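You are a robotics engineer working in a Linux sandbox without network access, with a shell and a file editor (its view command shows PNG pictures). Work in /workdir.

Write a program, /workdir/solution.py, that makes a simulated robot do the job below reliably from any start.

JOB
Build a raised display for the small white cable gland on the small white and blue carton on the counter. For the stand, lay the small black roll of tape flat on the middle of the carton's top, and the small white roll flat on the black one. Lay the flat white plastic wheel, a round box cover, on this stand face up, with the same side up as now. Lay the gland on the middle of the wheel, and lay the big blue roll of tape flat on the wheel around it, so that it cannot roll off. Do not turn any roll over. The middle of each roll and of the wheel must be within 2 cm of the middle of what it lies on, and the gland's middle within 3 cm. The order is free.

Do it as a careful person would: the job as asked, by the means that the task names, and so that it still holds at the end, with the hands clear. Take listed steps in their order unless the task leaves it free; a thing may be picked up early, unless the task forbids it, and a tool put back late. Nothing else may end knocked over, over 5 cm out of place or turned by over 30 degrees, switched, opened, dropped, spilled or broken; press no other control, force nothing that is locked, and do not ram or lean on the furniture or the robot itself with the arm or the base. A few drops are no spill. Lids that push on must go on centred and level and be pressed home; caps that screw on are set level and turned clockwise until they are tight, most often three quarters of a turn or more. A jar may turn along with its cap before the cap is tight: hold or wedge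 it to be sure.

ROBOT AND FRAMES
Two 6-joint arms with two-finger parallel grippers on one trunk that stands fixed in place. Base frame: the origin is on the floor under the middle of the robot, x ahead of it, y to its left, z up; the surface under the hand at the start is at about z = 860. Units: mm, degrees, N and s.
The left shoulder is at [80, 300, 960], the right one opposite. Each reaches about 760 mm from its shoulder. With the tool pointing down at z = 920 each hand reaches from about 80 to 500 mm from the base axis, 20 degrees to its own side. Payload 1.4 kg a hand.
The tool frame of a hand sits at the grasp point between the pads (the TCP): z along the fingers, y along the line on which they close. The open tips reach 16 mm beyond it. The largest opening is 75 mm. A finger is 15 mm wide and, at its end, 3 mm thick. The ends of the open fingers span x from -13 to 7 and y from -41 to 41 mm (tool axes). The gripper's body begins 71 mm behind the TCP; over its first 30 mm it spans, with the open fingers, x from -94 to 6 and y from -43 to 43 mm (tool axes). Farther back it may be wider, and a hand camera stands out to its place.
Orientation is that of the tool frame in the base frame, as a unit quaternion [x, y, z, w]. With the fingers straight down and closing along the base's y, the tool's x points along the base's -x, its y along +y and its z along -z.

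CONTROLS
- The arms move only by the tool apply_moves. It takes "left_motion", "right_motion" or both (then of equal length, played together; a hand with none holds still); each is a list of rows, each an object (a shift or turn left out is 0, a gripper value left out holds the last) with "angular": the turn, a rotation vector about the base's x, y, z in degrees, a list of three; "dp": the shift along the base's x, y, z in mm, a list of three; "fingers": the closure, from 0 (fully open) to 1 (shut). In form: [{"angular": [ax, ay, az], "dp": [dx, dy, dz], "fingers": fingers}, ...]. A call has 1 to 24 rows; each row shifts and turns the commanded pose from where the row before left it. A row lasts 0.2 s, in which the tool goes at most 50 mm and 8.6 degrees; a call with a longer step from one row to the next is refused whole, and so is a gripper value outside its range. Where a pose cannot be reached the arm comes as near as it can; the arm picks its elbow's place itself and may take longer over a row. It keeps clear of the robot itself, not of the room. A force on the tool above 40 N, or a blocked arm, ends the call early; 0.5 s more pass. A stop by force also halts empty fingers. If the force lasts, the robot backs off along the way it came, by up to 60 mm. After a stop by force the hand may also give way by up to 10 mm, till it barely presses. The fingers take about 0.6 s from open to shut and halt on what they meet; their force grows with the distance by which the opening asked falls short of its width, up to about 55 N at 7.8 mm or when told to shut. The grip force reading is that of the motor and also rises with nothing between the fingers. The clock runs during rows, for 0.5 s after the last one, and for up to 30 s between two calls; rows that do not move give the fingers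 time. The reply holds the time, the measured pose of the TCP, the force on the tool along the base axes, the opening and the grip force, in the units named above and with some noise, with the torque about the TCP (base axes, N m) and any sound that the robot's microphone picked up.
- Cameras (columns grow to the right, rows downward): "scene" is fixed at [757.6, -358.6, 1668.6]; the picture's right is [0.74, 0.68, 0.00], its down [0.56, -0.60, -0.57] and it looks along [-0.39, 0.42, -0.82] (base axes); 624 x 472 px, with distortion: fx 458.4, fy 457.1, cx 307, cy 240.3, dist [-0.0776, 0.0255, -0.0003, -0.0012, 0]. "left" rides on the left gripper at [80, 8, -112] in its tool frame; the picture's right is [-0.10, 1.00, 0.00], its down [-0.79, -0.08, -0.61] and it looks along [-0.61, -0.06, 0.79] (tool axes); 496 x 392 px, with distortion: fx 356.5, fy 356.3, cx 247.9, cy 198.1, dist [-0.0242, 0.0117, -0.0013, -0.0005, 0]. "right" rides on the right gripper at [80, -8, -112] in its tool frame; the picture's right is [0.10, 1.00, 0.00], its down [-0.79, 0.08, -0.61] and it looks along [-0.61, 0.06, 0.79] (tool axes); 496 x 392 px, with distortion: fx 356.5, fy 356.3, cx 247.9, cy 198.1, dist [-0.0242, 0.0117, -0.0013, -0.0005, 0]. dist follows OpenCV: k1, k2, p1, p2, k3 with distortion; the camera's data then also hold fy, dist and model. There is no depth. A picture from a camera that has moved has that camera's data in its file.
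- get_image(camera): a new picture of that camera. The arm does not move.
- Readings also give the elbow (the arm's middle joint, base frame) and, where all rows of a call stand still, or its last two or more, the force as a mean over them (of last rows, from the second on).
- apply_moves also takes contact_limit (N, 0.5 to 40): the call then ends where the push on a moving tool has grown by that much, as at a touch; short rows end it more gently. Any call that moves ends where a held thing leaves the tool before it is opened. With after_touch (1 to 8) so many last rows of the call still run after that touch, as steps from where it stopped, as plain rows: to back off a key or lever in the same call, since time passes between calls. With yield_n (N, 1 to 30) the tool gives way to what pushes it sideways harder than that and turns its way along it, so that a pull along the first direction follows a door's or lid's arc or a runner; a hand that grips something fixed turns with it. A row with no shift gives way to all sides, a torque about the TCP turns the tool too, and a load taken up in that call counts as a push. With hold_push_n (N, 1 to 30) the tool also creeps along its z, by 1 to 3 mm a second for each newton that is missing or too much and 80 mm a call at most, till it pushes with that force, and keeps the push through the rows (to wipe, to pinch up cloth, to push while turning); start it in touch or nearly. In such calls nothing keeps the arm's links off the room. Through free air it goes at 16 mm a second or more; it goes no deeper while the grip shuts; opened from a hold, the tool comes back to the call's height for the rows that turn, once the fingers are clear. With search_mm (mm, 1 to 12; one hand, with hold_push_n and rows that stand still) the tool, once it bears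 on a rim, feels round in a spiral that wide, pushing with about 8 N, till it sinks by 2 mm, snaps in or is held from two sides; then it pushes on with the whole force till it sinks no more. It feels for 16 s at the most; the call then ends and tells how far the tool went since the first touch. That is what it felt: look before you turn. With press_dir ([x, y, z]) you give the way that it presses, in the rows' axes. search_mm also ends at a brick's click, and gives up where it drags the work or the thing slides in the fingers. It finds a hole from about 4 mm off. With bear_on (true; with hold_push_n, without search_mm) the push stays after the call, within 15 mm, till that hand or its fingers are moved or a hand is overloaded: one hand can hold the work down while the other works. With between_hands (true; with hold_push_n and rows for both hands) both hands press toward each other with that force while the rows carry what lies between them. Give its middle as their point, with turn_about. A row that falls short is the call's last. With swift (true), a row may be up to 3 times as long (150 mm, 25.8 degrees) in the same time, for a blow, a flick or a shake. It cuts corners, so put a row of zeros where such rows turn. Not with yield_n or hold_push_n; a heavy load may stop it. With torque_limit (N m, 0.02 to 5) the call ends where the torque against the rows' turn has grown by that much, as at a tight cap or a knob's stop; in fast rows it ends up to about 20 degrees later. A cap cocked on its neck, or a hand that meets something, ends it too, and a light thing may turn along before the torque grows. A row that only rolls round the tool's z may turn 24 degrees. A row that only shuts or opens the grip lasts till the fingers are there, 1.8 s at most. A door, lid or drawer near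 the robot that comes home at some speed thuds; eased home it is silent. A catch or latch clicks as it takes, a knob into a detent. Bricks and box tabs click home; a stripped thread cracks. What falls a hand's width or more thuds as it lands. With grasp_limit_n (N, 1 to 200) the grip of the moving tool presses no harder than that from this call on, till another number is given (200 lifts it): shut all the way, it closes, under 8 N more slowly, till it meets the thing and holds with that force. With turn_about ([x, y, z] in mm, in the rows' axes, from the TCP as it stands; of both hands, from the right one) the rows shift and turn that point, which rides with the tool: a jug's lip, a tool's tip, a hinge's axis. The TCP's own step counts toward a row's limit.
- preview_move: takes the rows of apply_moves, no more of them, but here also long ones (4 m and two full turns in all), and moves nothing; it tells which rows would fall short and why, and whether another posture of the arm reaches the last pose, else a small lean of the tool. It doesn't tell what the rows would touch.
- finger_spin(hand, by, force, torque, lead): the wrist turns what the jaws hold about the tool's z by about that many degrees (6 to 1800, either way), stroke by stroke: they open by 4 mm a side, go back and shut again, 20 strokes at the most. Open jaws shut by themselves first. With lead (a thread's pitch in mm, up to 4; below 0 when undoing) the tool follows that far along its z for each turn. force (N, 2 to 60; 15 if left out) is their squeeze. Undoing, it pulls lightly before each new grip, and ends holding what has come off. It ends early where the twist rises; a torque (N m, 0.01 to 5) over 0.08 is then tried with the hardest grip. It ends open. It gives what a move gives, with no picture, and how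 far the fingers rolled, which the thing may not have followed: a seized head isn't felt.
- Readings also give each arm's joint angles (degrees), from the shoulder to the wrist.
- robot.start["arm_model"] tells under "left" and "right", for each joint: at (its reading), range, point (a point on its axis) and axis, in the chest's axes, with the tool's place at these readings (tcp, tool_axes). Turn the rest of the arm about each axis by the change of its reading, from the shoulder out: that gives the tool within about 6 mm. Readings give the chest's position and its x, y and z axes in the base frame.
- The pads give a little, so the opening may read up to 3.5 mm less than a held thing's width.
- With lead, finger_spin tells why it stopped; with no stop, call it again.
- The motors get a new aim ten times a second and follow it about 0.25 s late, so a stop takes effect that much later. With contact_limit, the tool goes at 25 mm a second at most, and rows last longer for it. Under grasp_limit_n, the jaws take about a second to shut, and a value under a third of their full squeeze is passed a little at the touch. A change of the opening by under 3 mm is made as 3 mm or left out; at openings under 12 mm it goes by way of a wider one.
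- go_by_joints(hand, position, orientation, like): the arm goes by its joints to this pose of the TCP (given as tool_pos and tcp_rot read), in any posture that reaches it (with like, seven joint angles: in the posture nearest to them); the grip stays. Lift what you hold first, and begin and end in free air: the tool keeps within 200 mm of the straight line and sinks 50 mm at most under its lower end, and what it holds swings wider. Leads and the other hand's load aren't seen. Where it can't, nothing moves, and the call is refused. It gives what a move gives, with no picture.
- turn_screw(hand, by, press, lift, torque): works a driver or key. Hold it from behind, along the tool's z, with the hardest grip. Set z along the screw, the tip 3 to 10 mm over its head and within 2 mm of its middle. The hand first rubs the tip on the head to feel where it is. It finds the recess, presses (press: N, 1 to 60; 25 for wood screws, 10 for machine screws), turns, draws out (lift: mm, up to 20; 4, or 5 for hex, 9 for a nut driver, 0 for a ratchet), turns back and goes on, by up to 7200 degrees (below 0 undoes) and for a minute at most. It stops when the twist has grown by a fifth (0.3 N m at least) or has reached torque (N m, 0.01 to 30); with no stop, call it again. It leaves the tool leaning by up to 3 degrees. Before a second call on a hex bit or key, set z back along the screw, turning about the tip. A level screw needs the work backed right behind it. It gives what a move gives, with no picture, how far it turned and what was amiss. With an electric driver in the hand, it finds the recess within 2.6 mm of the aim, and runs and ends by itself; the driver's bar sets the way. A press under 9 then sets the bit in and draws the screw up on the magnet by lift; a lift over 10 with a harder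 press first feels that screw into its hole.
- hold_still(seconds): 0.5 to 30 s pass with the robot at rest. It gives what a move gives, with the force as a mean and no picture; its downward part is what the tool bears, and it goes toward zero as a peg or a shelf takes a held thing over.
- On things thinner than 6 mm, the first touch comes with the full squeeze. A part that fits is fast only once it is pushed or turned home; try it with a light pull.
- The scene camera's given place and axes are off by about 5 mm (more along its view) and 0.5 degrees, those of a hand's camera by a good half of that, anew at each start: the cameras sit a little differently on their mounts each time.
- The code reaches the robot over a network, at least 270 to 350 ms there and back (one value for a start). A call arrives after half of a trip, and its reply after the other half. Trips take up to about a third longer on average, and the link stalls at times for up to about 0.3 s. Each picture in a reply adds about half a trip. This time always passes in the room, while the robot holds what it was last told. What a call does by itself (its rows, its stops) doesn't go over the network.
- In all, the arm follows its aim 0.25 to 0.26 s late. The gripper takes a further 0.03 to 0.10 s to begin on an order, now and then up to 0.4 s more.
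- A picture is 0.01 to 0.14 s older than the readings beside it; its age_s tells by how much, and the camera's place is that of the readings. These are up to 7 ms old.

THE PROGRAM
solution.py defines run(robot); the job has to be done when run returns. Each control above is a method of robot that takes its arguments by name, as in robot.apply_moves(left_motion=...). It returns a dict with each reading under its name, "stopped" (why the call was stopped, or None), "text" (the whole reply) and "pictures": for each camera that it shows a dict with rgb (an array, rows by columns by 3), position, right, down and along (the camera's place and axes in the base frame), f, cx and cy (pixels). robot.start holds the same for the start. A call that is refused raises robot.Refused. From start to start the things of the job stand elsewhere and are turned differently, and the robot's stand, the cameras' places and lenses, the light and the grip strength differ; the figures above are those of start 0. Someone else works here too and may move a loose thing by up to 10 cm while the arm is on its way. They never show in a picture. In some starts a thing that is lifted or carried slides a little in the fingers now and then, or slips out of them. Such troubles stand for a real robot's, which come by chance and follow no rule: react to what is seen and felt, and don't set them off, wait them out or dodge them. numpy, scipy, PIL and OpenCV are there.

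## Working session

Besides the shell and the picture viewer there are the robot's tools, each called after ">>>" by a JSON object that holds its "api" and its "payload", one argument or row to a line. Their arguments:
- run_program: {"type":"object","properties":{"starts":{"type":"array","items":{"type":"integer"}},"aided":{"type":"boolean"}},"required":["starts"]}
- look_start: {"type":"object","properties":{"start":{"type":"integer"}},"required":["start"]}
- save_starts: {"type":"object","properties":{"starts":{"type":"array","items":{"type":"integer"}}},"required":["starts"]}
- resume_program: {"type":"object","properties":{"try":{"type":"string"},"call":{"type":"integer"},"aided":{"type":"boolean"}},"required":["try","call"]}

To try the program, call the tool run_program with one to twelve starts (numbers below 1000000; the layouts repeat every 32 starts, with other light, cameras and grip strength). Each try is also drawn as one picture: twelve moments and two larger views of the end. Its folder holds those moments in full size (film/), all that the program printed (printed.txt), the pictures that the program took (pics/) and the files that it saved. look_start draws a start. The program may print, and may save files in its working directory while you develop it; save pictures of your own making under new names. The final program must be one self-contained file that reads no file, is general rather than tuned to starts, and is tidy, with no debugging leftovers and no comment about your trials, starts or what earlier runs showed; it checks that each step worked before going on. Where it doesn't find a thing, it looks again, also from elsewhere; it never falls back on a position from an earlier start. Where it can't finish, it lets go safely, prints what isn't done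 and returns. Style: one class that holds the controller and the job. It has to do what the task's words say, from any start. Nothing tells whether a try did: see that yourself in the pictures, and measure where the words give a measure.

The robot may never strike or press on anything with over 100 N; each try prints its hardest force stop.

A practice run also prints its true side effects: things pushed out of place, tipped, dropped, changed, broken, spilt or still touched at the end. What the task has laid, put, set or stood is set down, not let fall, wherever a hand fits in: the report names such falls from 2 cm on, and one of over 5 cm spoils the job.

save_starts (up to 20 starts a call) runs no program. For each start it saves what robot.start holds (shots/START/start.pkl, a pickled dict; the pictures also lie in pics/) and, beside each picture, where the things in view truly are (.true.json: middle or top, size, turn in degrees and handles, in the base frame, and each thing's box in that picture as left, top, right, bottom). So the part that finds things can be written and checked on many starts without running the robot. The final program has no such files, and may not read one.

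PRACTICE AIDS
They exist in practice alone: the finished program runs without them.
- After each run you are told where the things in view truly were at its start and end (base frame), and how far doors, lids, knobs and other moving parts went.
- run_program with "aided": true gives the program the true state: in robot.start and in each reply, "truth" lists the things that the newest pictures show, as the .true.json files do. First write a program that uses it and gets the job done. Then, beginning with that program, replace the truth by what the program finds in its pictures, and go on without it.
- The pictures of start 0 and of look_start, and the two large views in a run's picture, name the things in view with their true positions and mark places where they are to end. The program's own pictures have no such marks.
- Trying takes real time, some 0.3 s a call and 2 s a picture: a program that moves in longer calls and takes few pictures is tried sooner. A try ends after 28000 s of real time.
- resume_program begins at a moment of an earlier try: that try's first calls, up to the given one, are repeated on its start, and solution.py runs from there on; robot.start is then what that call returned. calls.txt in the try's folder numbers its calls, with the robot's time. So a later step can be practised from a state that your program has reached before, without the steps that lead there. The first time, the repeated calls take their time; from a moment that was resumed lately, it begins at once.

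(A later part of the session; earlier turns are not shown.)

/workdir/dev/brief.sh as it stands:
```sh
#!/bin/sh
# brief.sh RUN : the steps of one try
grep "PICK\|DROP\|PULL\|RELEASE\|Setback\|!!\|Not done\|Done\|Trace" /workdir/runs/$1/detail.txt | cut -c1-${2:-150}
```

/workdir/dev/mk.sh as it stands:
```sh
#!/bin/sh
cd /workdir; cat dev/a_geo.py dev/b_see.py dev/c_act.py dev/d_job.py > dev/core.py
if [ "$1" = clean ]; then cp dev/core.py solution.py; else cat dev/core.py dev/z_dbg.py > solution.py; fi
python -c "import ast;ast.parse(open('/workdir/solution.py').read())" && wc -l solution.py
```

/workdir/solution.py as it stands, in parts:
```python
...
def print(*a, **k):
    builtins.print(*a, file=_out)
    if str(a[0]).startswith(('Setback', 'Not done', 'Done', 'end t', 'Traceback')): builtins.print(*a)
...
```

```bash
cd /workdir; grep -v "settle\|drag\|load\|touch\|gap" runs/041_start302/detail.txt | cut -c1-140 | head -34; dev/brief.sh 041_start302 110 | tail -14
```

```text
  #0 c5 s bu+.91/.8 ca+.80/1.0 wt+.60/1.0 gl+.47/1.0 3.6s
   obst []
  #1 c7 l bk+.88/1.0 ca+.61/.5 wt+.89/1.0 gl+.81/1.0 1.8s
  #2 c9 l bu+.87/.9 ca+.85/1.0 1.2s
  #3 c11 l bu-.49/.6 ca+.76/.6 wh+.76/1.0 1.2s
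  #4 c12 s bu+.91/.8 bk-.40/.5 ca+.71/1.0 wt+.56/1.0 gl-.36/1.0 2.5s
   obst []
  #5 c16 r bk+.85/1.0 ca+.77/.5 wt+.70/.6 gl+.64/1.0 1.5s
  #6 c18 r bu+.85/.9 1.0s
  #7 c20 r ca+.87/1.0 gl+.63/1.0 1.1s
  #8 c22 r ed+.72/.4 bk+.87/1.0 ca+.86/.9 wt+.71/1.0 gl+.54/1.0 1.5s
  #9 c23 s ed-.84/.8 bu+.87/1.0 wt+.65/1.0 wh+.83/1.0 0.3s
   obst [([878, -8], [73, 34, 34]), ([595, -409], [29, 80, 29])]
  #10 c26 r bu+.85/.6 bk+.85/.8 ca+.87/1.0 wh+.89/.9 gl-.45/.4 0.6s
  #11 c30 l ed+.98/.4 bu+.86/.9 wh+.69/.8 0.4s
PICK c32 t101 black roll left at [420.5  89.5 869.4] h-30 p42
  #12 c36 l bu-.44/.6 bk+.89/1.0 ca+.74/.6 wh+.76/.7 0.6s
  #13 c44 s ed-.52/.5 bu+.86/.8 bk+.64/.4 ca+.71/.9 wt+.60/1.0 gl-.37/.9 1.9s
  #14 c45 l bu+.88/.3 bk+.83/1.0 ca+.87/.6 1.8s
  #15 c53 s ed-.49/.5 bu+.86/.8 bk+.82/.4 ca+.70/.7 wt+.61/1.0 gl-.33/.6 1.7s
  #16 c54 l bu+.87/.3 bk+.80/1.0 ca+.80/.7 1.5s
RELEASE c64 black roll at [648.   51.  929.5] h-23 p41
  #17 c68 l bu+.81/.3 bk+.84/.8 1.6s
  #18 c71 s ed-.48/.5 bu+.86/.8 bk+.76/1.0 ca+.66/.9 wt+.59/1.0 gl-.43/1.0 1.7s
   obst [([824, 112], [158, 74, 70]), ([595, -409], [29, 80, 29])]
  #19 c73 l bk+.81/.8 ca+.87/.7 gl+.84/1.0 0.4s
PICK c74 t189 white roll left at [436.6 249.8 869.5] h-8 p39
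  #20 c77 l bk+.80/.3 ca+.79/.5 wt+.83/1.0 gl+.68/1.0 0.6s
  #21 c92 s ed-.46/.5 bu+.88/.8 bk+.73/.8 ca+.62/.9 wt+.66/.4 gl-.39/1.0 1.9s
  #22 c93 l bk+.81/.9 ca+.80/.2 wt+.73/1.0 1.8s
  #23 c97 s ed-.45/.5 bu+.88/.8 bk+.58/.5 ca+.67/.8 wt+.69/.4 gl-.41/.8 1.8s
  #24 c98 l bu+.84/.3 bk+.70/.8 ca+.86/.5 wt+.76/1.0 1.9s
RELEASE c106 white roll at [647.8  50.9 948.4] h-23 p40
  #25 c110 l bu+.80/.3 wt+.93/.8 1.6s
PICK c32 t101 black roll left at [420.5  89.5 869.4] h-30 p42
RELEASE c64 black roll at [648.   51.  929.5] h-23 p41
PICK c74 t189 white roll left at [436.6 249.8 869.5] h-8 p39
RELEASE c106 white roll at [647.8  50.9 948.4] h-23 p40
PULL c117 ('right', 0, 72) inset 80 edge [384.6  -0.  860. ] 0.30128353987291323
PICK c148 t339 wheel left at [ 405.3 -118.9  863.5] h-60 p15
RELEASE c175 wheel at [645.9  50.5 961.9] h-23 p0
PICK c186 t424 blue roll right at [ 697.7 -276.1  872.4] h2 p45
RELEASE c228 blue roll at [462.5   2.  873.7] h37 p45
PICK c242 t534 blue roll left at [462.3   3.3 872.8] h-36 p37
RELEASE c278 blue roll at [647.3  50.1 979. ] h-5 p37
PICK c288 t632 gland left at [604.6 205.4 869.6] h-0 p42
RELEASE c326 gland at [650.   49.7 977.4] h-23 p36
Done. Off the middle: black roll 2 mm, white roll 2 mm, wheel 2 mm, blue roll 2 mm, gland 3 mm.
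```

View /workdir/runs/041_start302/film.png

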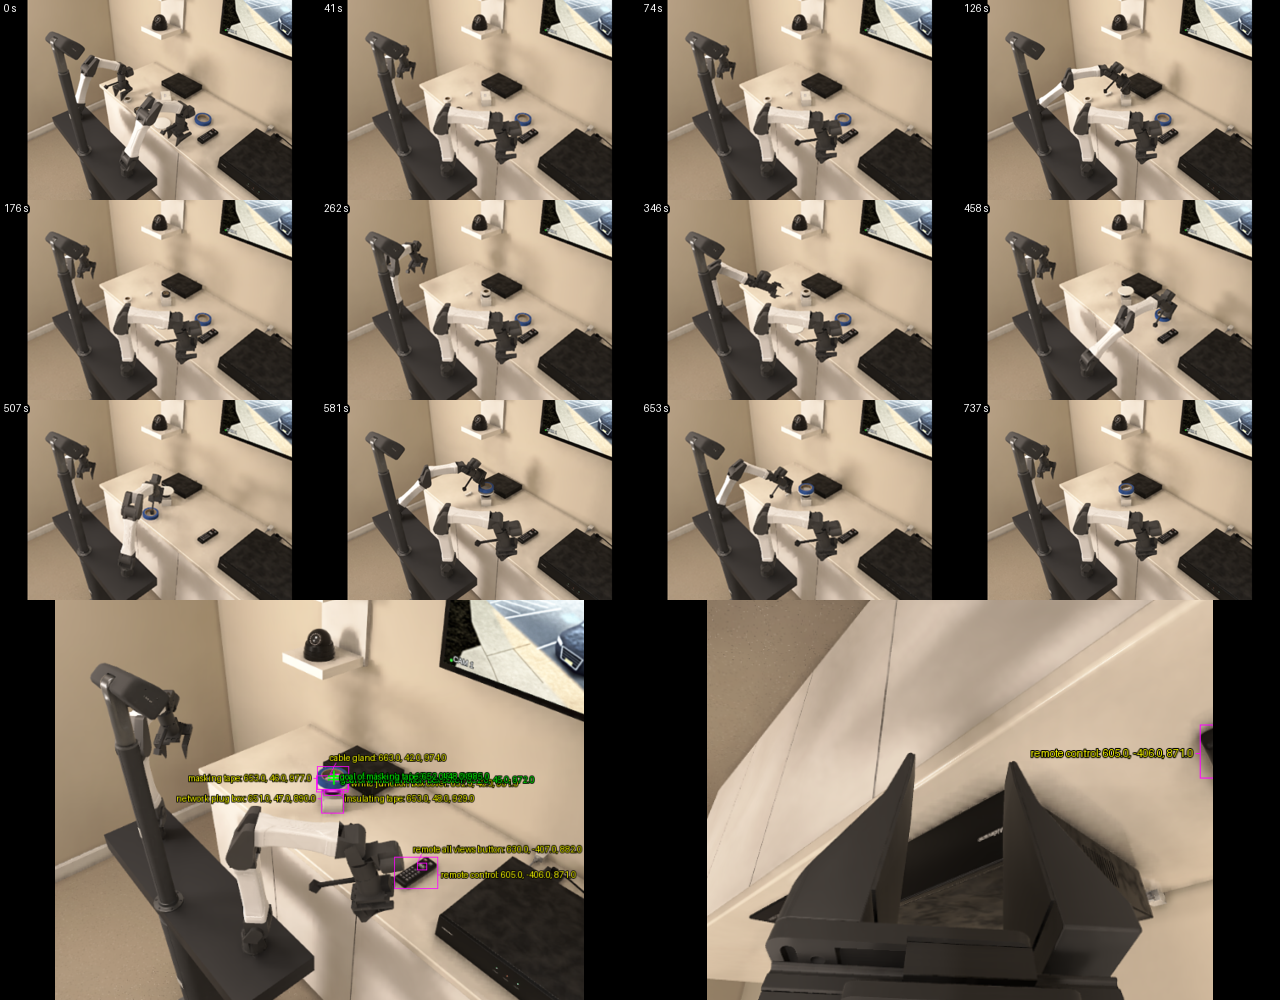

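```bash
cd /workdir; dev/mk.sh clean; cp solution.py dev/good_v25.py; awk 'length>120{print FILENAME": "FNR}' solution.py; python - <<'E'
import ast,re
src=open('/workdir/solution.py').read(); t=ast.parse(src)
names=[n.name for n in ast.walk(t) if isinstance(n,ast.FunctionDef)]+[x.id for n in t.body if isinstance(n,ast.Assign) for x in ast.walk(n.targets[0]) if isinstance(x,ast.Name)]
print('unused:',[n for n in names if len(re.findall(r'\b'+n+r'\b',src))<2]); print('classes',[n.name for n in t.body if isinstance(n,ast.ClassDef)])
E
md5sum solution.py
```

```text
1477 solution.py
unused: ['run', '__init__']
classes ['DisplayBuilder']
2c4fd6e9b99d55f2f2315deeb607151d  solution.py
```

>>> {"api": "run_program", "payload": {
  "starts": [400,401,402,403,404,405,406,407,408,409,410,411]
}}

```text
start 400: the program ran to its end; ended at 514 s after 260 calls; force stops 0; side effects: none; picture: runs/042_start400/film.png
truly, at the start (base frame, mm): insulating tape middle [373.0, 42.0, 869.0], turned 126.0 degrees; network plug box middle [564.0, 14.0, 890.0], turned 6.0 degrees; insulating tape middle [403.0, 153.0, 869.0], turned -44.0 degrees; white junction box cover middle [420.0, -120.0, 863.0], turned -90.0 degrees; cable gland middle [568.0, 200.0, 870.0], turned -91.0 degrees; masking tape middle [664.0, -215.0, 872.0], turned -33.0 degrees; remote rewind button middle [499.0, -391.0, 882.0], slid to -0.0 (shut 0.0, open 1.0); remote play button middle [499.0, -404.0, 882.0], slid to -0.0 (shut 0.0, open 1.0); remote minus button middle [512.0, -392.0, 882.0], slid to -0.0 (shut 0.0, open 1.0); remote forward button middle [499.0, -417.0, 882.0], slid to -0.0 (shut 0.0, open 1.0); remote zero button middle [512.0, -404.0, 882.0], slid to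 -0.0 (shut 0.0, open 1.0); remote seven button middle [525.0, -392.0, 882.0], slid to -0.0 (shut 0.0, open 1.0); remote plus button middle [512.0, -417.0, 882.0], slid to -0.0 (shut 0.0, open 1.0); remote eight button middle [525.0, -405.0, 882.0], slid to -0.0 (shut 0.0, open 1.0); remote four button middle [538.0, -392.0, 882.0], slid to -0.0 (shut 0.0, open 1.0); remote nine button middle [525.0, -418.0, 882.0], slid to -0.0 (shut 0.0, open 1.0)
truly, at the end (base frame, mm): insulating tape middle [567.0, 14.0, 929.0], turned 136.0 degrees; network plug box middle [564.0, 14.0, 890.0], turned 6.0 degrees; white junction box cover middle [567.0, 14.0, 961.0], turned -57.0 degrees; cable gland middle [577.0, 11.0, 974.0], turned -120.0 degrees; masking tape middle [568.0, 15.0, 977.0], turned -12.0 degrees; remote forward button middle [499.0, -417.0, 882.0], slid to -0.0 (shut 0.0, open 1.0); remote play button middle [499.0, -404.0, 882.0], slid to -0.0 (shut 0.0, open 1.0); remote rewind button middle [499.0, -391.0, 882.0], slid to -0.0 (shut 0.0, open 1.0); remote plus button middle [512.0, -417.0, 882.0], slid to -0.0 (shut 0.0, open 1.0); remote zero button middle [512.0, -404.0, 882.0], slid to -0.0 (shut 0.0, open 1.0); remote minus button middle [512.0, -392.0, 882.0], slid to -0.0 (shut 0.0, open 1.0); remote nine button middle [525.0, -418.0, 882.0], slid to -0.0 (shut 0.0, open 1.0); remote eight button middle [525.0, -405.0, 882.0], slid to -0.0 (shut 0.0, open 1.0); remote seven button middle [525.0, -392.0, 882.0], slid to -0.0 (shut 0.0, open 1.0); remote six button middle [538.0, -418.0, 882.0], slid to -0.0 (shut 0.0, open 1.0); remote five button middle [538.0, -405.0, 882.0], slid to -0.0 (shut 0.0, open 1.0)
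truly, parts that move: remote rewind button slides from 0 (shut) to 1 (open) mm: -0 at the start, -0 to -0 on the way, -0 at the end; remote play button slides from 0 (shut) to 1 (open) mm: -0 at the start, -0 to -0 on the way, -0 at the end; remote minus button slides from 0 (shut) to 1 (open) mm: -0 at the start, -0 to -0 on the way, -0 at the end; remote forward button slides from 0 (shut) to 1 (open) mm: -0 at the start, -0 to -0 on the way, -0 at the end; remote zero button slides from 0 (shut) to 1 (open) mm: -0 at the start, -0 to -0 on the way, -0 at the end; remote seven button slides from 0 (shut) to 1 (open) mm: -0 at the start, -0 to -0 on the way, -0 at the end; remote plus button slides from 0 (shut) to 1 (open) mm: -0 at the start, -0 to -0 on the way, -0 at the end; remote eight button slides from 0 (shut) to 1 (open) mm: -0 at the start, -0 to -0 on the way, -0 at the end
Done. Off the middle: black roll 3 mm, white roll 1 mm, wheel 1 mm, blue roll 2 mm, gland 3 mm.

start 401: the program ran to its end; ended at 546 s after 268 calls; force stops 0; side effects: none; picture: runs/042_start401/film.png
truly, at the start (base frame, mm): insulating tape middle [412.0, 170.0, 869.0], turned -173.0 degrees; network plug box middle [525.0, 120.0, 890.0], turned -79.0 degrees; insulating tape middle [453.0, 300.0, 869.0], turned 167.0 degrees; white junction box cover middle [420.0, -70.0, 863.0], turned -90.0 degrees; cable gland middle [568.0, 250.0, 870.0], turned -91.0 degrees; masking tape middle [574.0, -219.0, 872.0], turned -149.0 degrees; remote rewind button middle [499.0, -341.0, 882.0], slid to -0.0 (shut 0.0, open 1.0); remote play button middle [499.0, -354.0, 882.0], slid to -0.0 (shut 0.0, open 1.0); remote forward button middle [499.0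, -367.0, 882.0], slid to -0.0 (shut 0.0, open 1.0); remote minus button middle [512.0, -342.0, 882.0], slid to -0.0 (shut 0.0, open 1.0); remote zero button middle [512.0, -354.0, 882.0], slid to -0.0 (shut 0.0, open 1.0); remote plus button middle [512.0, -367.0, 882.0], slid to -0.0 (shut 0.0, open 1.0); remote seven button middle [525.0, -342.0, 882.0], slid to -0.0 (shut 0.0, open 1.0); remote eight button middle [525.0, -355.0, 882.0], slid to -0.0 (shut 0.0, open 1.0); remote nine button middle [525.0, -368.0, 882.0], slid to -0.0 (shut 0.0, open 1.0); gland nut middle [538.0, 251.0, 868.0], turned -91.0 degrees
truly, at the end (base frame, mm): insulating tape middle [528.0, 117.0, 929.0], turned -173.0 degrees; network plug box middle [525.0, 120.0, 890.0], turned -79.0 degrees; white junction box cover middle [529.0, 121.0, 961.0], turned -65.0 degrees; cable gland middle [542.0, 119.0, 974.0], turned -111.0 degrees; masking tape middle [531.0, 123.0, 977.0], turned -127.0 degrees; remote forward button middle [499.0, -367.0, 882.0], slid to -0.0 (shut 0.0, open 1.0); remote play button middle [499.0, -354.0, 882.0], slid to -0.0 (shut 0.0, open 1.0); remote plus button middle [512.0, -367.0, 882.0], slid to -0.0 (shut 0.0, open 1.0); remote rewind button middle [499.0, -341.0, 882.0], slid to -0.0 (shut 0.0, open 1.0); remote zero button middle [512.0, -354.0, 882.0], slid to -0.0 (shut 0.0, open 1.0); remote nine button middle [525.0, -368.0, 882.0], slid to -0.0 (shut 0.0, open 1.0); remote minus button middle [512.0, -342.0, 882.0], slid to -0.0 (shut 0.0, open 1.0); remote eight button middle [525.0, -355.0, 882.0], slid to -0.0 (shut 0.0, open 1.0); remote six button middle [538.0, -368.0, 882.0], slid to -0.0 (shut 0.0, open 1.0); remote seven button middle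 [525.0, -342.0, 882.0], slid to -0.0 (shut 0.0, open 1.0); remote five button middle [538.0, -355.0, 882.0], slid to -0.0 (shut 0.0, open 1.0)
truly, parts that move: remote rewind button slides from 0 (shut) to 1 (open) mm: -0 at the start, -0 to -0 on the way, -0 at the end; remote play button slides from 0 (shut) to 1 (open) mm: -0 at the start, -0 to -0 on the way, -0 at the end; remote forward button slides from 0 (shut) to 1 (open) mm: -0 at the start, -0 to -0 on the way, -0 at the end; remote minus button slides from 0 (shut) to 1 (open) mm: -0 at the start, -0 to -0 on the way, -0 at the end; remote zero button slides from 0 (shut) to 1 (open) mm: -0 at the start, -0 to -0 on the way, -0 at the end; remote plus button slides from 0 (shut) to 1 (open) mm: -0 at the start, -0 to -0 on the way, -0 at the end; remote seven button slides from 0 (shut) to 1 (open) mm: -0 at the start, -0 to -0 on the way, -0 at the end; remote eight button slides from 0 (shut) to 1 (open) mm: -0 at the start, -0 to -0 on the way, -0 at the end
Setback: the white roll slipped out of the fingers.
Done. Off the middle: black roll 5 mm, white roll 2 mm, wheel 6 mm, blue roll 3 mm, gland 5 mm.

start 402: the program ran to its end; ended at 617 s after 319 calls; force stops 0; side effects: none; picture: runs/042_start402/film.png
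truly, at the start (base frame, mm): insulating tape middle [485.0, 132.0, 869.0], turned -49.0 degrees; network plug box middle [670.0, 17.0, 890.0], turned 19.0 degrees; insulating tape middle [498.0, 305.0, 869.0], turned 150.0 degrees; white junction box cover middle [470.0, -70.0, 863.0], turned -90.0 degrees; cable gland middle [618.0, 250.0, 870.0], turned -91.0 degrees; masking tape middle [619.0, -218.0, 872.0], turned 56.0 degrees; gland nut middle [588.0, 251.0, 868.0], turned -91.0 degrees; remote control middle [605.0, -356.0, 871.0], turned -92.0 degrees; remote all views button middle [630.0, -357.0, 882.0], slid to -0.0 (shut 0.0, open 2.0); left cupboard left door middle [421.0, 393.0, 448.0], turned to 0.0 degrees (shut 0.0, open 95.0)
truly, at the end (base frame, mm): insulating tape middle [673.0, 17.0, 929.0], turned -48.0 degrees; network plug box middle [671.0, 18.0, 890.0], turned 19.0 degrees; white junction box cover middle [673.0, 13.0, 961.0], turned -77.0 degrees; cable gland middle [683.0, 8.0, 974.0], turned -115.0 degrees; masking tape middle [673.0, 13.0, 977.0], turned -170.0 degrees; first dome camera eyeball middle [-68.0, -652.0, 994.0], turned to 40.0 degrees (shut 0.0, open 75.0); first dome camera hood middle [-68.0, -652.0, 994.0], turned -90.0 degrees; first dome camera middle [-68.0, -652.0, 953.0], turned -90.0 degrees; first camera lead middle [-110.0, -514.0, 948.0]; second camera power socket middle [-24.0, -784.0, 950.0], turned -160.0 degrees; remote control middle [605.0, -356.0, 871.0], turned -92.0 degrees; remote all views button middle [630.0, -357.0, 882.0], slid to -0.0 (shut 0.0, open 2.0); second camera network socket middle [-76.0, -757.0, 955.0], turned -115.0 degrees; second camera network tail middle [-32.0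, -820.0, 951.0]; first camera lead splitter middle [-178.0, -461.0, 950.0], turned -75.0 degrees
truly, parts that move: remote all views button slides from 0 (shut) to 2 (open) mm: -0 at the start, -0 to -0 on the way, -0 at the end; left cupboard left door turns from 0 (shut) to 95 (open) degrees: 0 at the start, 0 to 0 on the way, 0 at the end; first dome camera eyeball turns from 0 (shut) to 75 (open) degrees: 40 at the start, 40 to 40 on the way, 40 at the end; first dome camera lens barrel turns from -175 (shut) to 175 (open) degrees: -0 at the start, -0 to -0 on the way, -0 at the end; remote power button slides from 0 (shut) to 2 (open) mm: -0 at the start, -0 to -0 on the way, -0 at the end; remote view button slides from 0 (shut) to 2 (open) mm: -0 at the start, -0 to -0 on the way, -0 at the end; left cupboard right door turns from 0 (shut) to 95 (open) degrees: 0 at the start, 0 to 0 on the way, 0 at the end; remote rewind button slides from 0 (shut) to 1 (open) mm: -0 at the start, -0 to -0 on the way, -0 at the end
Setback: the blue roll slipped out of the fingers.
Done. Off the middle: black roll 3 mm, white roll 2 mm, wheel 3 mm, blue roll 3 mm, gland 7 mm.

start 403: the program ran to its end; ended at 695 s after 377 calls; force stops 0; side effects: none; picture: runs/042_start403/film.png
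truly, at the start (base frame, mm): insulating tape middle [563.0, 18.0, 869.0], turned -67.0 degrees; network plug box middle [686.0, -88.0, 890.0], turned 4.0 degrees; insulating tape middle [541.0, 212.0, 869.0], turned 22.0 degrees; white junction box cover middle [470.0, -170.0, 863.0], turned -90.0 degrees; cable gland middle [618.0, 150.0, 870.0], turned -91.0 degrees; masking tape middle [692.0, -202.0, 872.0], turned -89.0 degrees; gland nut middle [588.0, 151.0, 868.0], turned -91.0 degrees; remote six button middle [588.0, -468.0, 882.0], slid to -0.0 (shut 0.0, open 1.0); remote control middle [605.0, -456.0, 871.0], turned -92.0 degrees; remote three button middle [601.0, -469.0, 882.0], slid to -0.0 (shut 0.0, open 1.0); remote all views button middle [630.0, -457.0, 882.0], slid to -0.0 (shut 0.0, open 2.0); left cupboard left door middle [422.0, 292.0, 448.0], turned to 0.0 degrees (shut 0.0, open 95.0)
truly, at the end (base frame, mm): insulating tape middle [691.0, -87.0, 929.0], turned -86.0 degrees; network plug box middle [686.0, -88.0, 890.0], turned 4.0 degrees; insulating tape middle [695.0, -86.0, 948.0], turned -28.0 degrees; white junction box cover middle [692.0, -85.0, 961.0], turned -67.0 degrees; cable gland middle [699.0, -82.0, 975.0], turned -71.0 degrees; masking tape middle [692.0, -84.0, 977.0], turned -82.0 degrees; remote forward button middle [549.0, -467.0, 882.0], slid to -0.0 (shut 0.0, open 1.0); remote play button middle [549.0, -454.0, 882.0], slid to -0.0 (shut 0.0, open 1.0); remote rewind button middle [549.0, -441.0, 882.0], slid to -0.0 (shut 0.0, open 1.0); remote plus button middle [562.0, -467.0, 882.0], slid to -0.0 (shut 0.0, open 1.0); remote zero button middle [562.0, -454.0, 882.0], slid to -0.0 (shut 0.0, open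 1.0); remote minus button middle [562.0, -442.0, 882.0], slid to -0.0 (shut 0.0, open 1.0); remote nine button middle [575.0, -468.0, 882.0], slid to -0.0 (shut 0.0, open 1.0); remote eight button middle [575.0, -455.0, 882.0], slid to -0.0 (shut 0.0, open 1.0); remote seven button middle [575.0, -442.0, 882.0], slid to -0.0 (shut 0.0, open 1.0); remote six button middle [588.0, -468.0, 882.0], slid to -0.0 (shut 0.0, open 1.0)
truly, parts that move: remote six button slides from 0 (shut) to 1 (open) mm: -0 at the start, -0 to -0 on the way, -0 at the end; remote three button slides from 0 (shut) to 1 (open) mm: -0 at the start, -0 to -0 on the way, -0 at the end; remote all views button slides from 0 (shut) to 2 (open) mm: -0 at the start, -0 to -0 on the way, -0 at the end; left cupboard left door turns from 0 (shut) to 95 (open) degrees: 0 at the start, 0 to 0 on the way, 0 at the end; first dome camera eyeball turns from 0 (shut) to 75 (open) degrees: 40 at the start, 40 to 40 on the way, 40 at the end; first dome camera lens barrel turns from -175 (shut) to 175 (open) degrees: -0 at the start, -0 to -0 on the way, -0 at the end; remote one button slides from 0 (shut) to 1 (open) mm: -0 at the start, -0 to -0 on the way, -0 at the end; left cupboard right door turns from 0 (shut) to 95 (open) degrees: 0 at the start, 0 to 0 on the way, 0 at the end
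Done. Off the middle: black roll 5 mm, white roll 0 mm, wheel 6 mm, blue roll 8 mm, gland 8 mm.

start 404: the program ran to its end; ended at 493 s after 261 calls; force stops 0; side effects: none; picture: runs/042_start404/film.png
truly, at the start (base frame, mm): insulating tape middle [429.0, 6.0, 869.0], turned -162.0 degrees; network plug box middle [622.0, -32.0, 890.0], turned 23.0 degrees; insulating tape middle [432.0, 198.0, 869.0], turned 69.0 degrees; white junction box cover middle [420.0, -170.0, 863.0], turned -90.0 degrees; cable gland middle [568.0, 150.0, 870.0], turned -91.0 degrees; masking tape middle [668.0, -338.0, 872.0], turned -87.0 degrees; remote rewind button middle [499.0, -441.0, 882.0], slid to -0.0 (shut 0.0, open 1.0); remote minus button middle [512.0, -442.0, 882.0], slid to -0.0 (shut 0.0, open 1.0); remote play button middle [499.0, -454.0, 882.0], slid to -0.0 (shut 0.0, open 1.0); remote seven button middle [525.0, -442.0, 882.0], slid to -0.0 (shut 0.0, open 1.0); remote zero button middle [512.0, -454.0, 882.0], slid to -0.0 (shut 0.0, open 1.0); remote forward button middle [499.0, -467.0, 882.0], slid to -0.0 (shut 0.0, open 1.0); remote four button middle [538.0, -442.0, 882.0], slid to -0.0 (shut 0.0, open 1.0); remote eight button middle [525.0, -455.0, 882.0], slid to -0.0 (shut 0.0, open 1.0); remote plus button middle [512.0, -467.0, 882.0], slid to -0.0 (shut 0.0, open 1.0); gland nut middle [538.0, 151.0, 868.0], turned -91.0 degrees
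truly, at the end (base frame, mm): insulating tape middle [628.0, -31.0, 929.0], turned -176.0 degrees; network plug box middle [622.0, -32.0, 890.0], turned 23.0 degrees; white junction box cover middle [630.0, -29.0, 961.0], turned -63.0 degrees; cable gland middle [639.0, -35.0, 974.0], turned -120.0 degrees; masking tape middle [629.0, -28.0, 977.0], turned -62.0 degrees; remote forward button middle [499.0, -467.0, 882.0], slid to -0.0 (shut 0.0, open 1.0); remote play button middle [499.0, -454.0, 882.0], slid to -0.0 (shut 0.0, open 1.0); remote rewind button middle [499.0, -441.0, 882.0], slid to -0.0 (shut 0.0, open 1.0); remote plus button middle [512.0, -467.0, 882.0], slid to -0.0 (shut 0.0, open 1.0); remote zero button middle [512.0, -454.0, 882.0], slid to -0.0 (shut 0.0, open 1.0); remote minus button middle [512.0, -442.0, 882.0], slid to -0.0 (shut 0.0, open 1.0); remote nine button middle [525.0, -468.0, 882.0], slid to -0.0 (shut 0.0, open 1.0); remote eight button middle [525.0, -455.0, 882.0], slid to -0.0 (shut 0.0, open 1.0); remote seven button middle [525.0, -442.0, 882.0], slid to -0.0 (shut 0.0, open 1.0); remote six button middle [538.0, -468.0, 882.0], slid to -0.0 (shut 0.0, open 1.0); remote five button middle [538.0, -455.0, 882.0], slid to -0.0 (shut 0.0, open 1.0)
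truly, parts that move: remote rewind button slides from 0 (shut) to 1 (open) mm: -0 at the start, -0 to -0 on the way, -0 at the end; remote minus button slides from 0 (shut) to 1 (open) mm: -0 at the start, -0 to -0 on the way, -0 at the end; remote play button slides from 0 (shut) to 1 (open) mm: -0 at the start, -0 to -0 on the way, -0 at the end; remote seven button slides from 0 (shut) to 1 (open) mm: -0 at the start, -0 to -0 on the way, -0 at the end; remote zero button slides from 0 (shut) to 1 (open) mm: -0 at the start, -0 to -0 on the way, -0 at the end; remote forward button slides from 0 (shut) to 1 (open) mm: -0 at the start, -0 to -0 on the way, -0 at the end; remote four button slides from 0 (shut) to 1 (open) mm: -0 at the start, -0 to -0 on the way, -0 at the end; remote eight button slides from 0 (shut) to 1 (open) mm: -0 at the start, -0 to -0 on the way, -0 at the end
Done. Off the middle: black roll 6 mm, white roll 2 mm, wheel 4 mm, blue roll 0 mm, gland 5 mm.

start 405: the program ran to its end; ended at 647 s after 347 calls; force stops 0; side effects: none; picture: runs/042_start405/film.png
truly, at the start (base frame, mm): insulating tape middle [601.0, 6.0, 869.0], turned 46.0 degrees; network plug box middle [698.0, 104.0, 890.0], turned -88.0 degrees; insulating tape middle [478.0, 177.0, 869.0], turned 81.0 degrees; white junction box cover middle [520.0, -120.0, 863.0], turned -90.0 degrees; cable gland middle [668.0, 200.0, 870.0], turned -91.0 degrees; masking tape middle [707.0, -252.0, 872.0], turned 7.0 degrees; gland nut middle [638.0, 201.0, 868.0], turned -91.0 degrees; remote control middle [655.0, -406.0, 871.0], turned -92.0 degrees; remote all views button middle [680.0, -407.0, 882.0], slid to -0.0 (shut 0.0, open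 2.0); remote power button middle [710.0, -397.0, 882.0], slid to -0.0 (shut 0.0, open 2.0); remote view button middle [710.0, -419.0, 882.0], slid to -0.0 (shut 0.0, open 2.0)
truly, at the end (base frame, mm): insulating tape middle [700.0, 105.0, 929.0], turned 57.0 degrees; network plug box middle [698.0, 104.0, 890.0], turned -88.0 degrees; white junction box cover middle [695.0, 101.0, 961.0], turned -57.0 degrees; cable gland middle [706.0, 98.0, 974.0], turned -107.0 degrees; masking tape middle [696.0, 101.0, 977.0], turned 41.0 degrees; first camera lead middle [-60.0, -564.0, 948.0]; first dome camera eyeball middle [-18.0, -702.0, 994.0], turned to 40.0 degrees (shut 0.0, open 75.0); first dome camera hood middle [-18.0, -702.0, 994.0], turned -90.0 degrees; first dome camera middle [-18.0, -702.0, 953.0], turned -90.0 degrees; first dome camera lens barrel middle [-35.0, -705.0, 1015.0], turned to -0.0 degrees (shut -175.0, open 175.0); second camera power socket middle [26.0, -834.0, 950.0], turned -160.0 degrees; second camera network socket middle [-26.0, -807.0, 955.0], turned -115.0 degrees; remote control middle [655.0, -406.0, 871.0], turned -92.0 degrees; second camera network tail middle [18.0, -870.0, 951.0]
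truly, parts that move: remote all views button slides from 0 (shut) to 2 (open) mm: -0 at the start, -0 to -0 on the way, -0 at the end; remote power button slides from 0 (shut) to 2 (open) mm: -0 at the start, -0 to -0 on the way, -0 at the end; remote view button slides from 0 (shut) to 2 (open) mm: -0 at the start, -0 to -0 on the way, -0 at the end; first dome camera eyeball turns from 0 (shut) to 75 (open) degrees: 40 at the start, 40 to 40 on the way, 40 at the end; first dome camera lens barrel turns from -175 (shut) to 175 (open) degrees: -0 at the start, -0 to -0 on the way, -0 at the end; remote rewind button slides from 0 (shut) to 1 (open) mm: -0 at the start, -0 to -0 on the way, -0 at the end; remote plus button slides from 0 (shut) to 1 (open) mm: -0 at the start, -0 to -0 on the way, -0 at the end; remote zero button slides from 0 (shut) to 1 (open) mm: -0 at the start, -0 to -0 on the way, -0 at the end
Done. Off the middle: black roll 3 mm, white roll 1 mm, wheel 7 mm, blue roll 1 mm, gland 4 mm.

start 406: the program ran to its end; ended at 537 s after 270 calls; force stops 0; side effects: none; picture: runs/042_start406/film.png
truly, at the start (base frame, mm): insulating tape middle [489.0, 53.0, 869.0], turned -82.0 degrees; network plug box middle [614.0, 12.0, 890.0], turned -91.0 degrees; insulating tape middle [437.0, 182.0, 869.0], turned 147.0 degrees; white junction box cover middle [470.0, -120.0, 863.0], turned -90.0 degrees; cable gland middle [618.0, 200.0, 870.0], turned -91.0 degrees; masking tape middle [648.0, -159.0, 872.0], turned 48.0 degrees; remote rewind button middle [549.0, -391.0, 882.0], slid to -0.0 (shut 0.0, open 1.0); remote play button middle [549.0, -404.0, 882.0], slid to -0.0 (shut 0.0, open 1.0); remote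 minus button middle [562.0, -392.0, 882.0], slid to -0.0 (shut 0.0, open 1.0); remote forward button middle [549.0, -417.0, 882.0], slid to -0.0 (shut 0.0, open 1.0); remote zero button middle [562.0, -404.0, 882.0], slid to -0.0 (shut 0.0, open 1.0); remote seven button middle [575.0, -392.0, 882.0], slid to -0.0 (shut 0.0, open 1.0); remote eight button middle [575.0, -405.0, 882.0], slid to -0.0 (shut 0.0, open 1.0); remote four button middle [588.0, -392.0, 882.0], slid to -0.0 (shut 0.0, open 1.0); gland nut middle [588.0, 201.0, 868.0], turned -91.0 degrees; remote one button middle [601.0, -393.0, 882.0], slid to -0.0 (shut 0.0, open 1.0)
truly, at the end (base frame, mm): insulating tape middle [617.0, 11.0, 929.0], turned -78.0 degrees; network plug box middle [614.0, 11.0, 890.0], turned -91.0 degrees; white junction box cover middle [616.0, 13.0, 961.0], turned -59.0 degrees; cable gland middle [627.0, 7.0, 975.0], turned -118.0 degrees; masking tape middle [614.0, 13.0, 977.0], turned 57.0 degrees; remote forward button middle [549.0, -417.0, 882.0], slid to -0.0 (shut 0.0, open 1.0); remote play button middle [549.0, -404.0, 882.0], slid to -0.0 (shut 0.0, open 1.0); remote rewind button middle [549.0, -391.0, 882.0], slid to -0.0 (shut 0.0, open 1.0); remote plus button middle [562.0, -417.0, 882.0], slid to -0.0 (shut 0.0, open 1.0); remote zero button middle [562.0, -404.0, 882.0], slid to -0.0 (shut 0.0, open 1.0); remote minus button middle [562.0, -392.0, 882.0], slid to -0.0 (shut 0.0, open 1.0); remote nine button middle [575.0, -418.0, 882.0], slid to -0.0 (shut 0.0, open 1.0); remote eight button middle [575.0, -405.0, 882.0], slid to -0.0 (shut 0.0, open 1.0); remote seven button middle [575.0, -392.0, 882.0], slid to -0.0 (shut 0.0, open 1.0);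 remote six button middle [588.0, -418.0, 882.0], slid to -0.0 (shut 0.0, open 1.0); remote five button middle [588.0, -405.0, 882.0], slid to -0.0 (shut 0.0, open 1.0)
truly, parts that move: remote rewind button slides from 0 (shut) to 1 (open) mm: -0 at the start, -0 to -0 on the way, -0 at the end; remote play button slides from 0 (shut) to 1 (open) mm: -0 at the start, -0 to -0 on the way, -0 at the end; remote minus button slides from 0 (shut) to 1 (open) mm: -0 at the start, -0 to -0 on the way, -0 at the end; remote forward button slides from 0 (shut) to 1 (open) mm: -0 at the start, -0 to -0 on the way, -0 at the end; remote zero button slides from 0 (shut) to 1 (open) mm: -0 at the start, -0 to -0 on the way, -0 at the end; remote seven button slides from 0 (shut) to 1 (open) mm: -0 at the start, -0 to -0 on the way, -0 at the end; remote eight button slides from 0 (shut) to 1 (open) mm: -0 at the start, -0 to -0 on the way, -0 at the end; remote four button slides from 0 (shut) to 1 (open) mm: -0 at the start, -0 to -0 on the way, -0 at the end
Done. Off the middle: black roll 3 mm, white roll 2 mm, wheel 4 mm, blue roll 2 mm, gland 5 mm.

start 407: the program ran to its end; ended at 646 s after 357 calls; force stops 0; side effects: none; picture: runs/042_start407/film.png
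truly, at the start (base frame, mm): insulating tape middle [433.0, 24.0, 869.0], turned -117.0 degrees; network plug box middle [636.0, 116.0, 890.0], turned 35.0 degrees; insulating tape middle [485.0, 159.0, 869.0], turned 36.0 degrees; white junction box cover middle [470.0, -120.0, 863.0], turned -90.0 degrees; cable gland middle [618.0, 200.0, 870.0], turned -91.0 degrees; masking tape middle [619.0, -154.0, 872.0], turned -85.0 degrees; remote rewind button middle [549.0, -391.0, 882.0], slid to -0.0 (shut 0.0, open 1.0); remote play button middle [549.0, -404.0, 882.0], slid to -0.0 (shut 0.0, open 1.0); remote minus button middle [562.0, -392.0, 882.0], slid to -0.0 (shut 0.0, open 1.0); remote forward button middle [549.0, -417.0, 882.0], slid to -0.0 (shut 0.0, open 1.0); remote zero button middle [562.0, -404.0, 882.0], slid to -0.0 (shut 0.0, open 1.0); remote seven button middle [575.0, -392.0, 882.0], slid to -0.0 (shut 0.0, open 1.0); remote four button middle [588.0, -392.0, 882.0], slid to -0.0 (shut 0.0, open 1.0); gland nut middle [588.0, 201.0, 868.0], turned -91.0 degrees; remote control middle [605.0, -406.0, 871.0], turned -92.0 degrees; left cupboard left door middle [422.0, 342.0, 448.0], turned to 0.0 degrees (shut 0.0, open 95.0)
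truly, at the end (base frame, mm): insulating tape middle [639.0, 116.0, 929.0], turned -98.0 degrees; network plug box middle [636.0, 116.0, 890.0], turned 35.0 degrees; white junction box cover middle [639.0, 113.0, 961.0], turned -54.0 degrees; cable gland middle [651.0, 110.0, 975.0], turned -108.0 degrees; masking tape middle [640.0, 114.0, 977.0], turned -45.0 degrees; remote forward button middle [549.0, -417.0, 882.0], slid to -0.0 (shut 0.0, open 1.0); remote play button middle [549.0, -404.0, 882.0], slid to -0.0 (shut 0.0, open 1.0); remote rewind button middle [549.0, -391.0, 882.0], slid to -0.0 (shut 0.0, open 1.0); remote plus button middle [562.0, -417.0, 882.0], slid to -0.0 (shut 0.0, open 1.0); remote zero button middle [562.0, -404.0, 882.0], slid to -0.0 (shut 0.0, open 1.0); remote minus button middle [562.0, -392.0, 882.0], slid to -0.0 (shut 0.0, open 1.0); remote nine button middle [575.0, -418.0, 882.0], slid to -0.0 (shut 0.0, open 1.0); remote seven button middle [575.0, -392.0, 882.0], slid to -0.0 (shut 0.0, open 1.0); remote six button middle [588.0, -418.0, 882.0], slid to -0.0 (shut 0.0, open 1.0); remote four button middle [588.0, -392.0, 882.0], slid to -0.0 (shut 0.0, open 1.0); remote three button middle [601.0, -419.0, 882.0], slid to -0.0 (shut 0.0, open 1.0)
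truly, parts that move: remote rewind button slides from 0 (shut) to 1 (open) mm: -0 at the start, -0 to -0 on the way, -0 at the end; remote play button slides from 0 (shut) to 1 (open) mm: -0 at the start, -0 to -0 on the way, -0 at the end; remote minus button slides from 0 (shut) to 1 (open) mm: -0 at the start, -0 to -0 on the way, -0 at the end; remote forward button slides from 0 (shut) to 1 (open) mm: -0 at the start, -0 to -0 on the way, -0 at the end; remote zero button slides from 0 (shut) to 1 (open) mm: -0 at the start, -0 to -0 on the way, -0 at the end; remote seven button slides from 0 (shut) to 1 (open) mm: -0 at the start, -0 to -0 on the way, -0 at the end; remote four button slides from 0 (shut) to 1 (open) mm: -0 at the start, -0 to -0 on the way, -0 at the end; left cupboard left door turns from 0 (shut) to 95 (open) degrees: 0 at the start, 0 to 0 on the way, 0 at the end
Done. Off the middle: black roll 3 mm, white roll 2 mm, wheel 4 mm, blue roll 4 mm, gland 7 mm.

start 408: the program ran to its end; ended at 575 s after 305 calls; force stops 0; side effects: none; picture: runs/042_start408/film.png
truly, at the start (base frame, mm): insulating tape middle [439.0, 101.0, 869.0], turned -118.0 degrees; network plug box middle [568.0, 28.0, 890.0], turned -81.0 degrees; insulating tape middle [382.0, 247.0, 869.0], turned 165.0 degrees; white junction box cover middle [420.0, -170.0, 863.0], turned -90.0 degrees; cable gland middle [568.0, 150.0, 870.0], turned -91.0 degrees; masking tape middle [678.0, -248.0, 872.0], turned 168.0 degrees; remote rewind button middle [499.0, -441.0, 882.0], slid to -0.0 (shut 0.0, open 1.0); remote minus button middle [512.0, -442.0, 882.0], slid to -0.0 (shut 0.0, open 1.0); remote play button middle [499.0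, -454.0, 882.0], slid to -0.0 (shut 0.0, open 1.0); remote seven button middle [525.0, -442.0, 882.0], slid to -0.0 (shut 0.0, open 1.0); remote zero button middle [512.0, -454.0, 882.0], slid to -0.0 (shut 0.0, open 1.0); remote forward button middle [499.0, -467.0, 882.0], slid to -0.0 (shut 0.0, open 1.0); remote four button middle [538.0, -442.0, 882.0], slid to -0.0 (shut 0.0, open 1.0); remote eight button middle [525.0, -455.0, 882.0], slid to -0.0 (shut 0.0, open 1.0); remote plus button middle [512.0, -467.0, 882.0], slid to -0.0 (shut 0.0, open 1.0); remote five button middle [538.0, -455.0, 882.0], slid to -0.0 (shut 0.0, open 1.0)
truly, at the end (base frame, mm): network plug box middle [568.0, 28.0, 890.0], turned -81.0 degrees; white junction box cover middle [570.0, 28.0, 961.0], turned -57.0 degrees; cable gland middle [579.0, 22.0, 974.0], turned -119.0 degrees; masking tape middle [570.0, 28.0, 977.0], turned -164.0 degrees; remote forward button middle [499.0, -467.0, 882.0], slid to -0.0 (shut 0.0, open 1.0); remote play button middle [499.0, -454.0, 882.0], slid to -0.0 (shut 0.0, open 1.0); remote rewind button middle [499.0, -441.0, 882.0], slid to -0.0 (shut 0.0, open 1.0); remote plus button middle [512.0, -467.0, 882.0], slid to -0.0 (shut 0.0, open 1.0); remote zero button middle [512.0, -454.0, 882.0], slid to -0.0 (shut 0.0, open 1.0); remote minus button middle [512.0, -442.0, 882.0], slid to -0.0 (shut 0.0, open 1.0); remote nine button middle [525.0, -468.0, 882.0], slid to -0.0 (shut 0.0, open 1.0); remote eight button middle [525.0, -455.0, 882.0], slid to -0.0 (shut 0.0, open 1.0); remote seven button middle [525.0, -442.0, 882.0], slid to -0.0 (shut 0.0, open 1.0); remote six button middle [538.0, -468.0, 882.0], slid to -0.0 (shut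 0.0, open 1.0); remote five button middle [538.0, -455.0, 882.0], slid to -0.0 (shut 0.0, open 1.0); remote four button middle [538.0, -442.0, 882.0], slid to -0.0 (shut 0.0, open 1.0)
truly, parts that move: remote rewind button slides from 0 (shut) to 1 (open) mm: -0 at the start, -0 to -0 on the way, -0 at the end; remote minus button slides from 0 (shut) to 1 (open) mm: -0 at the start, -0 to -0 on the way, -0 at the end; remote play button slides from 0 (shut) to 1 (open) mm: -0 at the start, -0 to -0 on the way, -0 at the end; remote seven button slides from 0 (shut) to 1 (open) mm: -0 at the start, -0 to -0 on the way, -0 at the end; remote zero button slides from 0 (shut) to 1 (open) mm: -0 at the start, -0 to -0 on the way, -0 at the end; remote forward button slides from 0 (shut) to 1 (open) mm: -0 at the start, -0 to -0 on the way, -0 at the end; remote four button slides from 0 (shut) to 1 (open) mm: -0 at the start, -0 to -0 on the way, -0 at the end; remote eight button slides from 0 (shut) to 1 (open) mm: -0 at the start, -0 to -0 on the way, -0 at the end
Done. Off the middle: black roll 3 mm, white roll 1 mm, wheel 3 mm, blue roll 0 mm, gland 4 mm.

start 409: the program ran to its end; ended at 506 s after 247 calls; force stops 0; side effects: none; picture: runs/042_start409/film.png
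truly, at the start (base frame, mm): insulating tape middle [527.0, 191.0, 869.0], turned 173.0 degrees; network plug box middle [603.0, 72.0, 890.0], turned 49.0 degrees; insulating tape middle [487.0, 293.0, 869.0], turned -81.0 degrees; white junction box cover middle [420.0, 30.0, 863.0], turned -90.0 degrees; cable gland middle [568.0, 350.0, 870.0], turned -91.0 degrees; masking tape middle [592.0, -128.0, 872.0], turned -54.0 degrees; remote forward button middle [499.0, -267.0, 882.0], slid to -0.0 (shut 0.0, open 1.0); remote play button middle [499.0, -254.0, 882.0], slid to -0.0 (shut 0.0, open 1.0); remote rewind button middle [499.0, -241.0, 882.0], slid to -0.0 (shut 0.0, open 1.0); remote plus button middle [512.0, -267.0, 882.0], slid to -0.0 (shut 0.0, open 1.0); remote zero button middle [512.0, -254.0, 882.0], slid to -0.0 (shut 0.0, open 1.0); remote minus button middle [512.0, -242.0, 882.0], slid to -0.0 (shut 0.0, open 1.0); remote nine button middle [525.0, -268.0, 882.0], slid to -0.0 (shut 0.0, open 1.0); remote eight button middle [525.0, -255.0, 882.0], slid to -0.0 (shut 0.0, open 1.0); remote seven button middle [525.0, -242.0, 882.0], slid to -0.0 (shut 0.0, open 1.0); remote six button middle [538.0, -268.0, 882.0], slid to -0.0 (shut 0.0, open 1.0)
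truly, at the end (base frame, mm): insulating tape middle [608.0, 69.0, 929.0], turned 162.0 degrees; network plug box middle [603.0, 72.0, 890.0], turned 49.0 degrees; white junction box cover middle [606.0, 69.0, 961.0], turned -95.0 degrees; cable gland middle [613.0, 67.0, 975.0], turned -114.0 degrees; masking tape middle [605.0, 71.0, 977.0], turned -44.0 degrees; remote forward button middle [499.0, -267.0, 882.0], slid to -0.0 (shut 0.0, open 1.0); remote plus button middle [512.0, -267.0, 882.0], slid to -0.0 (shut 0.0, open 1.0); large recorder power button middle [411.0, -835.0, 918.0], slid to -0.0 (shut 0.0, open 2.0); remote play button middle [499.0, -254.0, 882.0], slid to -0.0 (shut 0.0, open 1.0); remote nine button middle [525.0, -268.0, 882.0], slid to -0.0 (shut 0.0, open 1.0); remote zero button middle [512.0, -254.0, 882.0], slid to -0.0 (shut 0.0, open 1.0); remote rewind button middle [499.0, -241.0, 882.0], slid to -0.0 (shut 0.0, open 1.0); large recorder middle [592.0, -670.0, 903.0], turned -90.0 degrees; remote eight button middle [525.0, -255.0, 882.0], slid to -0.0 (shut 0.0, open 1.0); remote six button middle [538.0, -268.0, 882.0], slid to -0.0 (shut 0.0, open 1.0); remote minus button middle [512.0, -242.0, 882.0], slid to -0.0 (shut 0.0, open 1.0)
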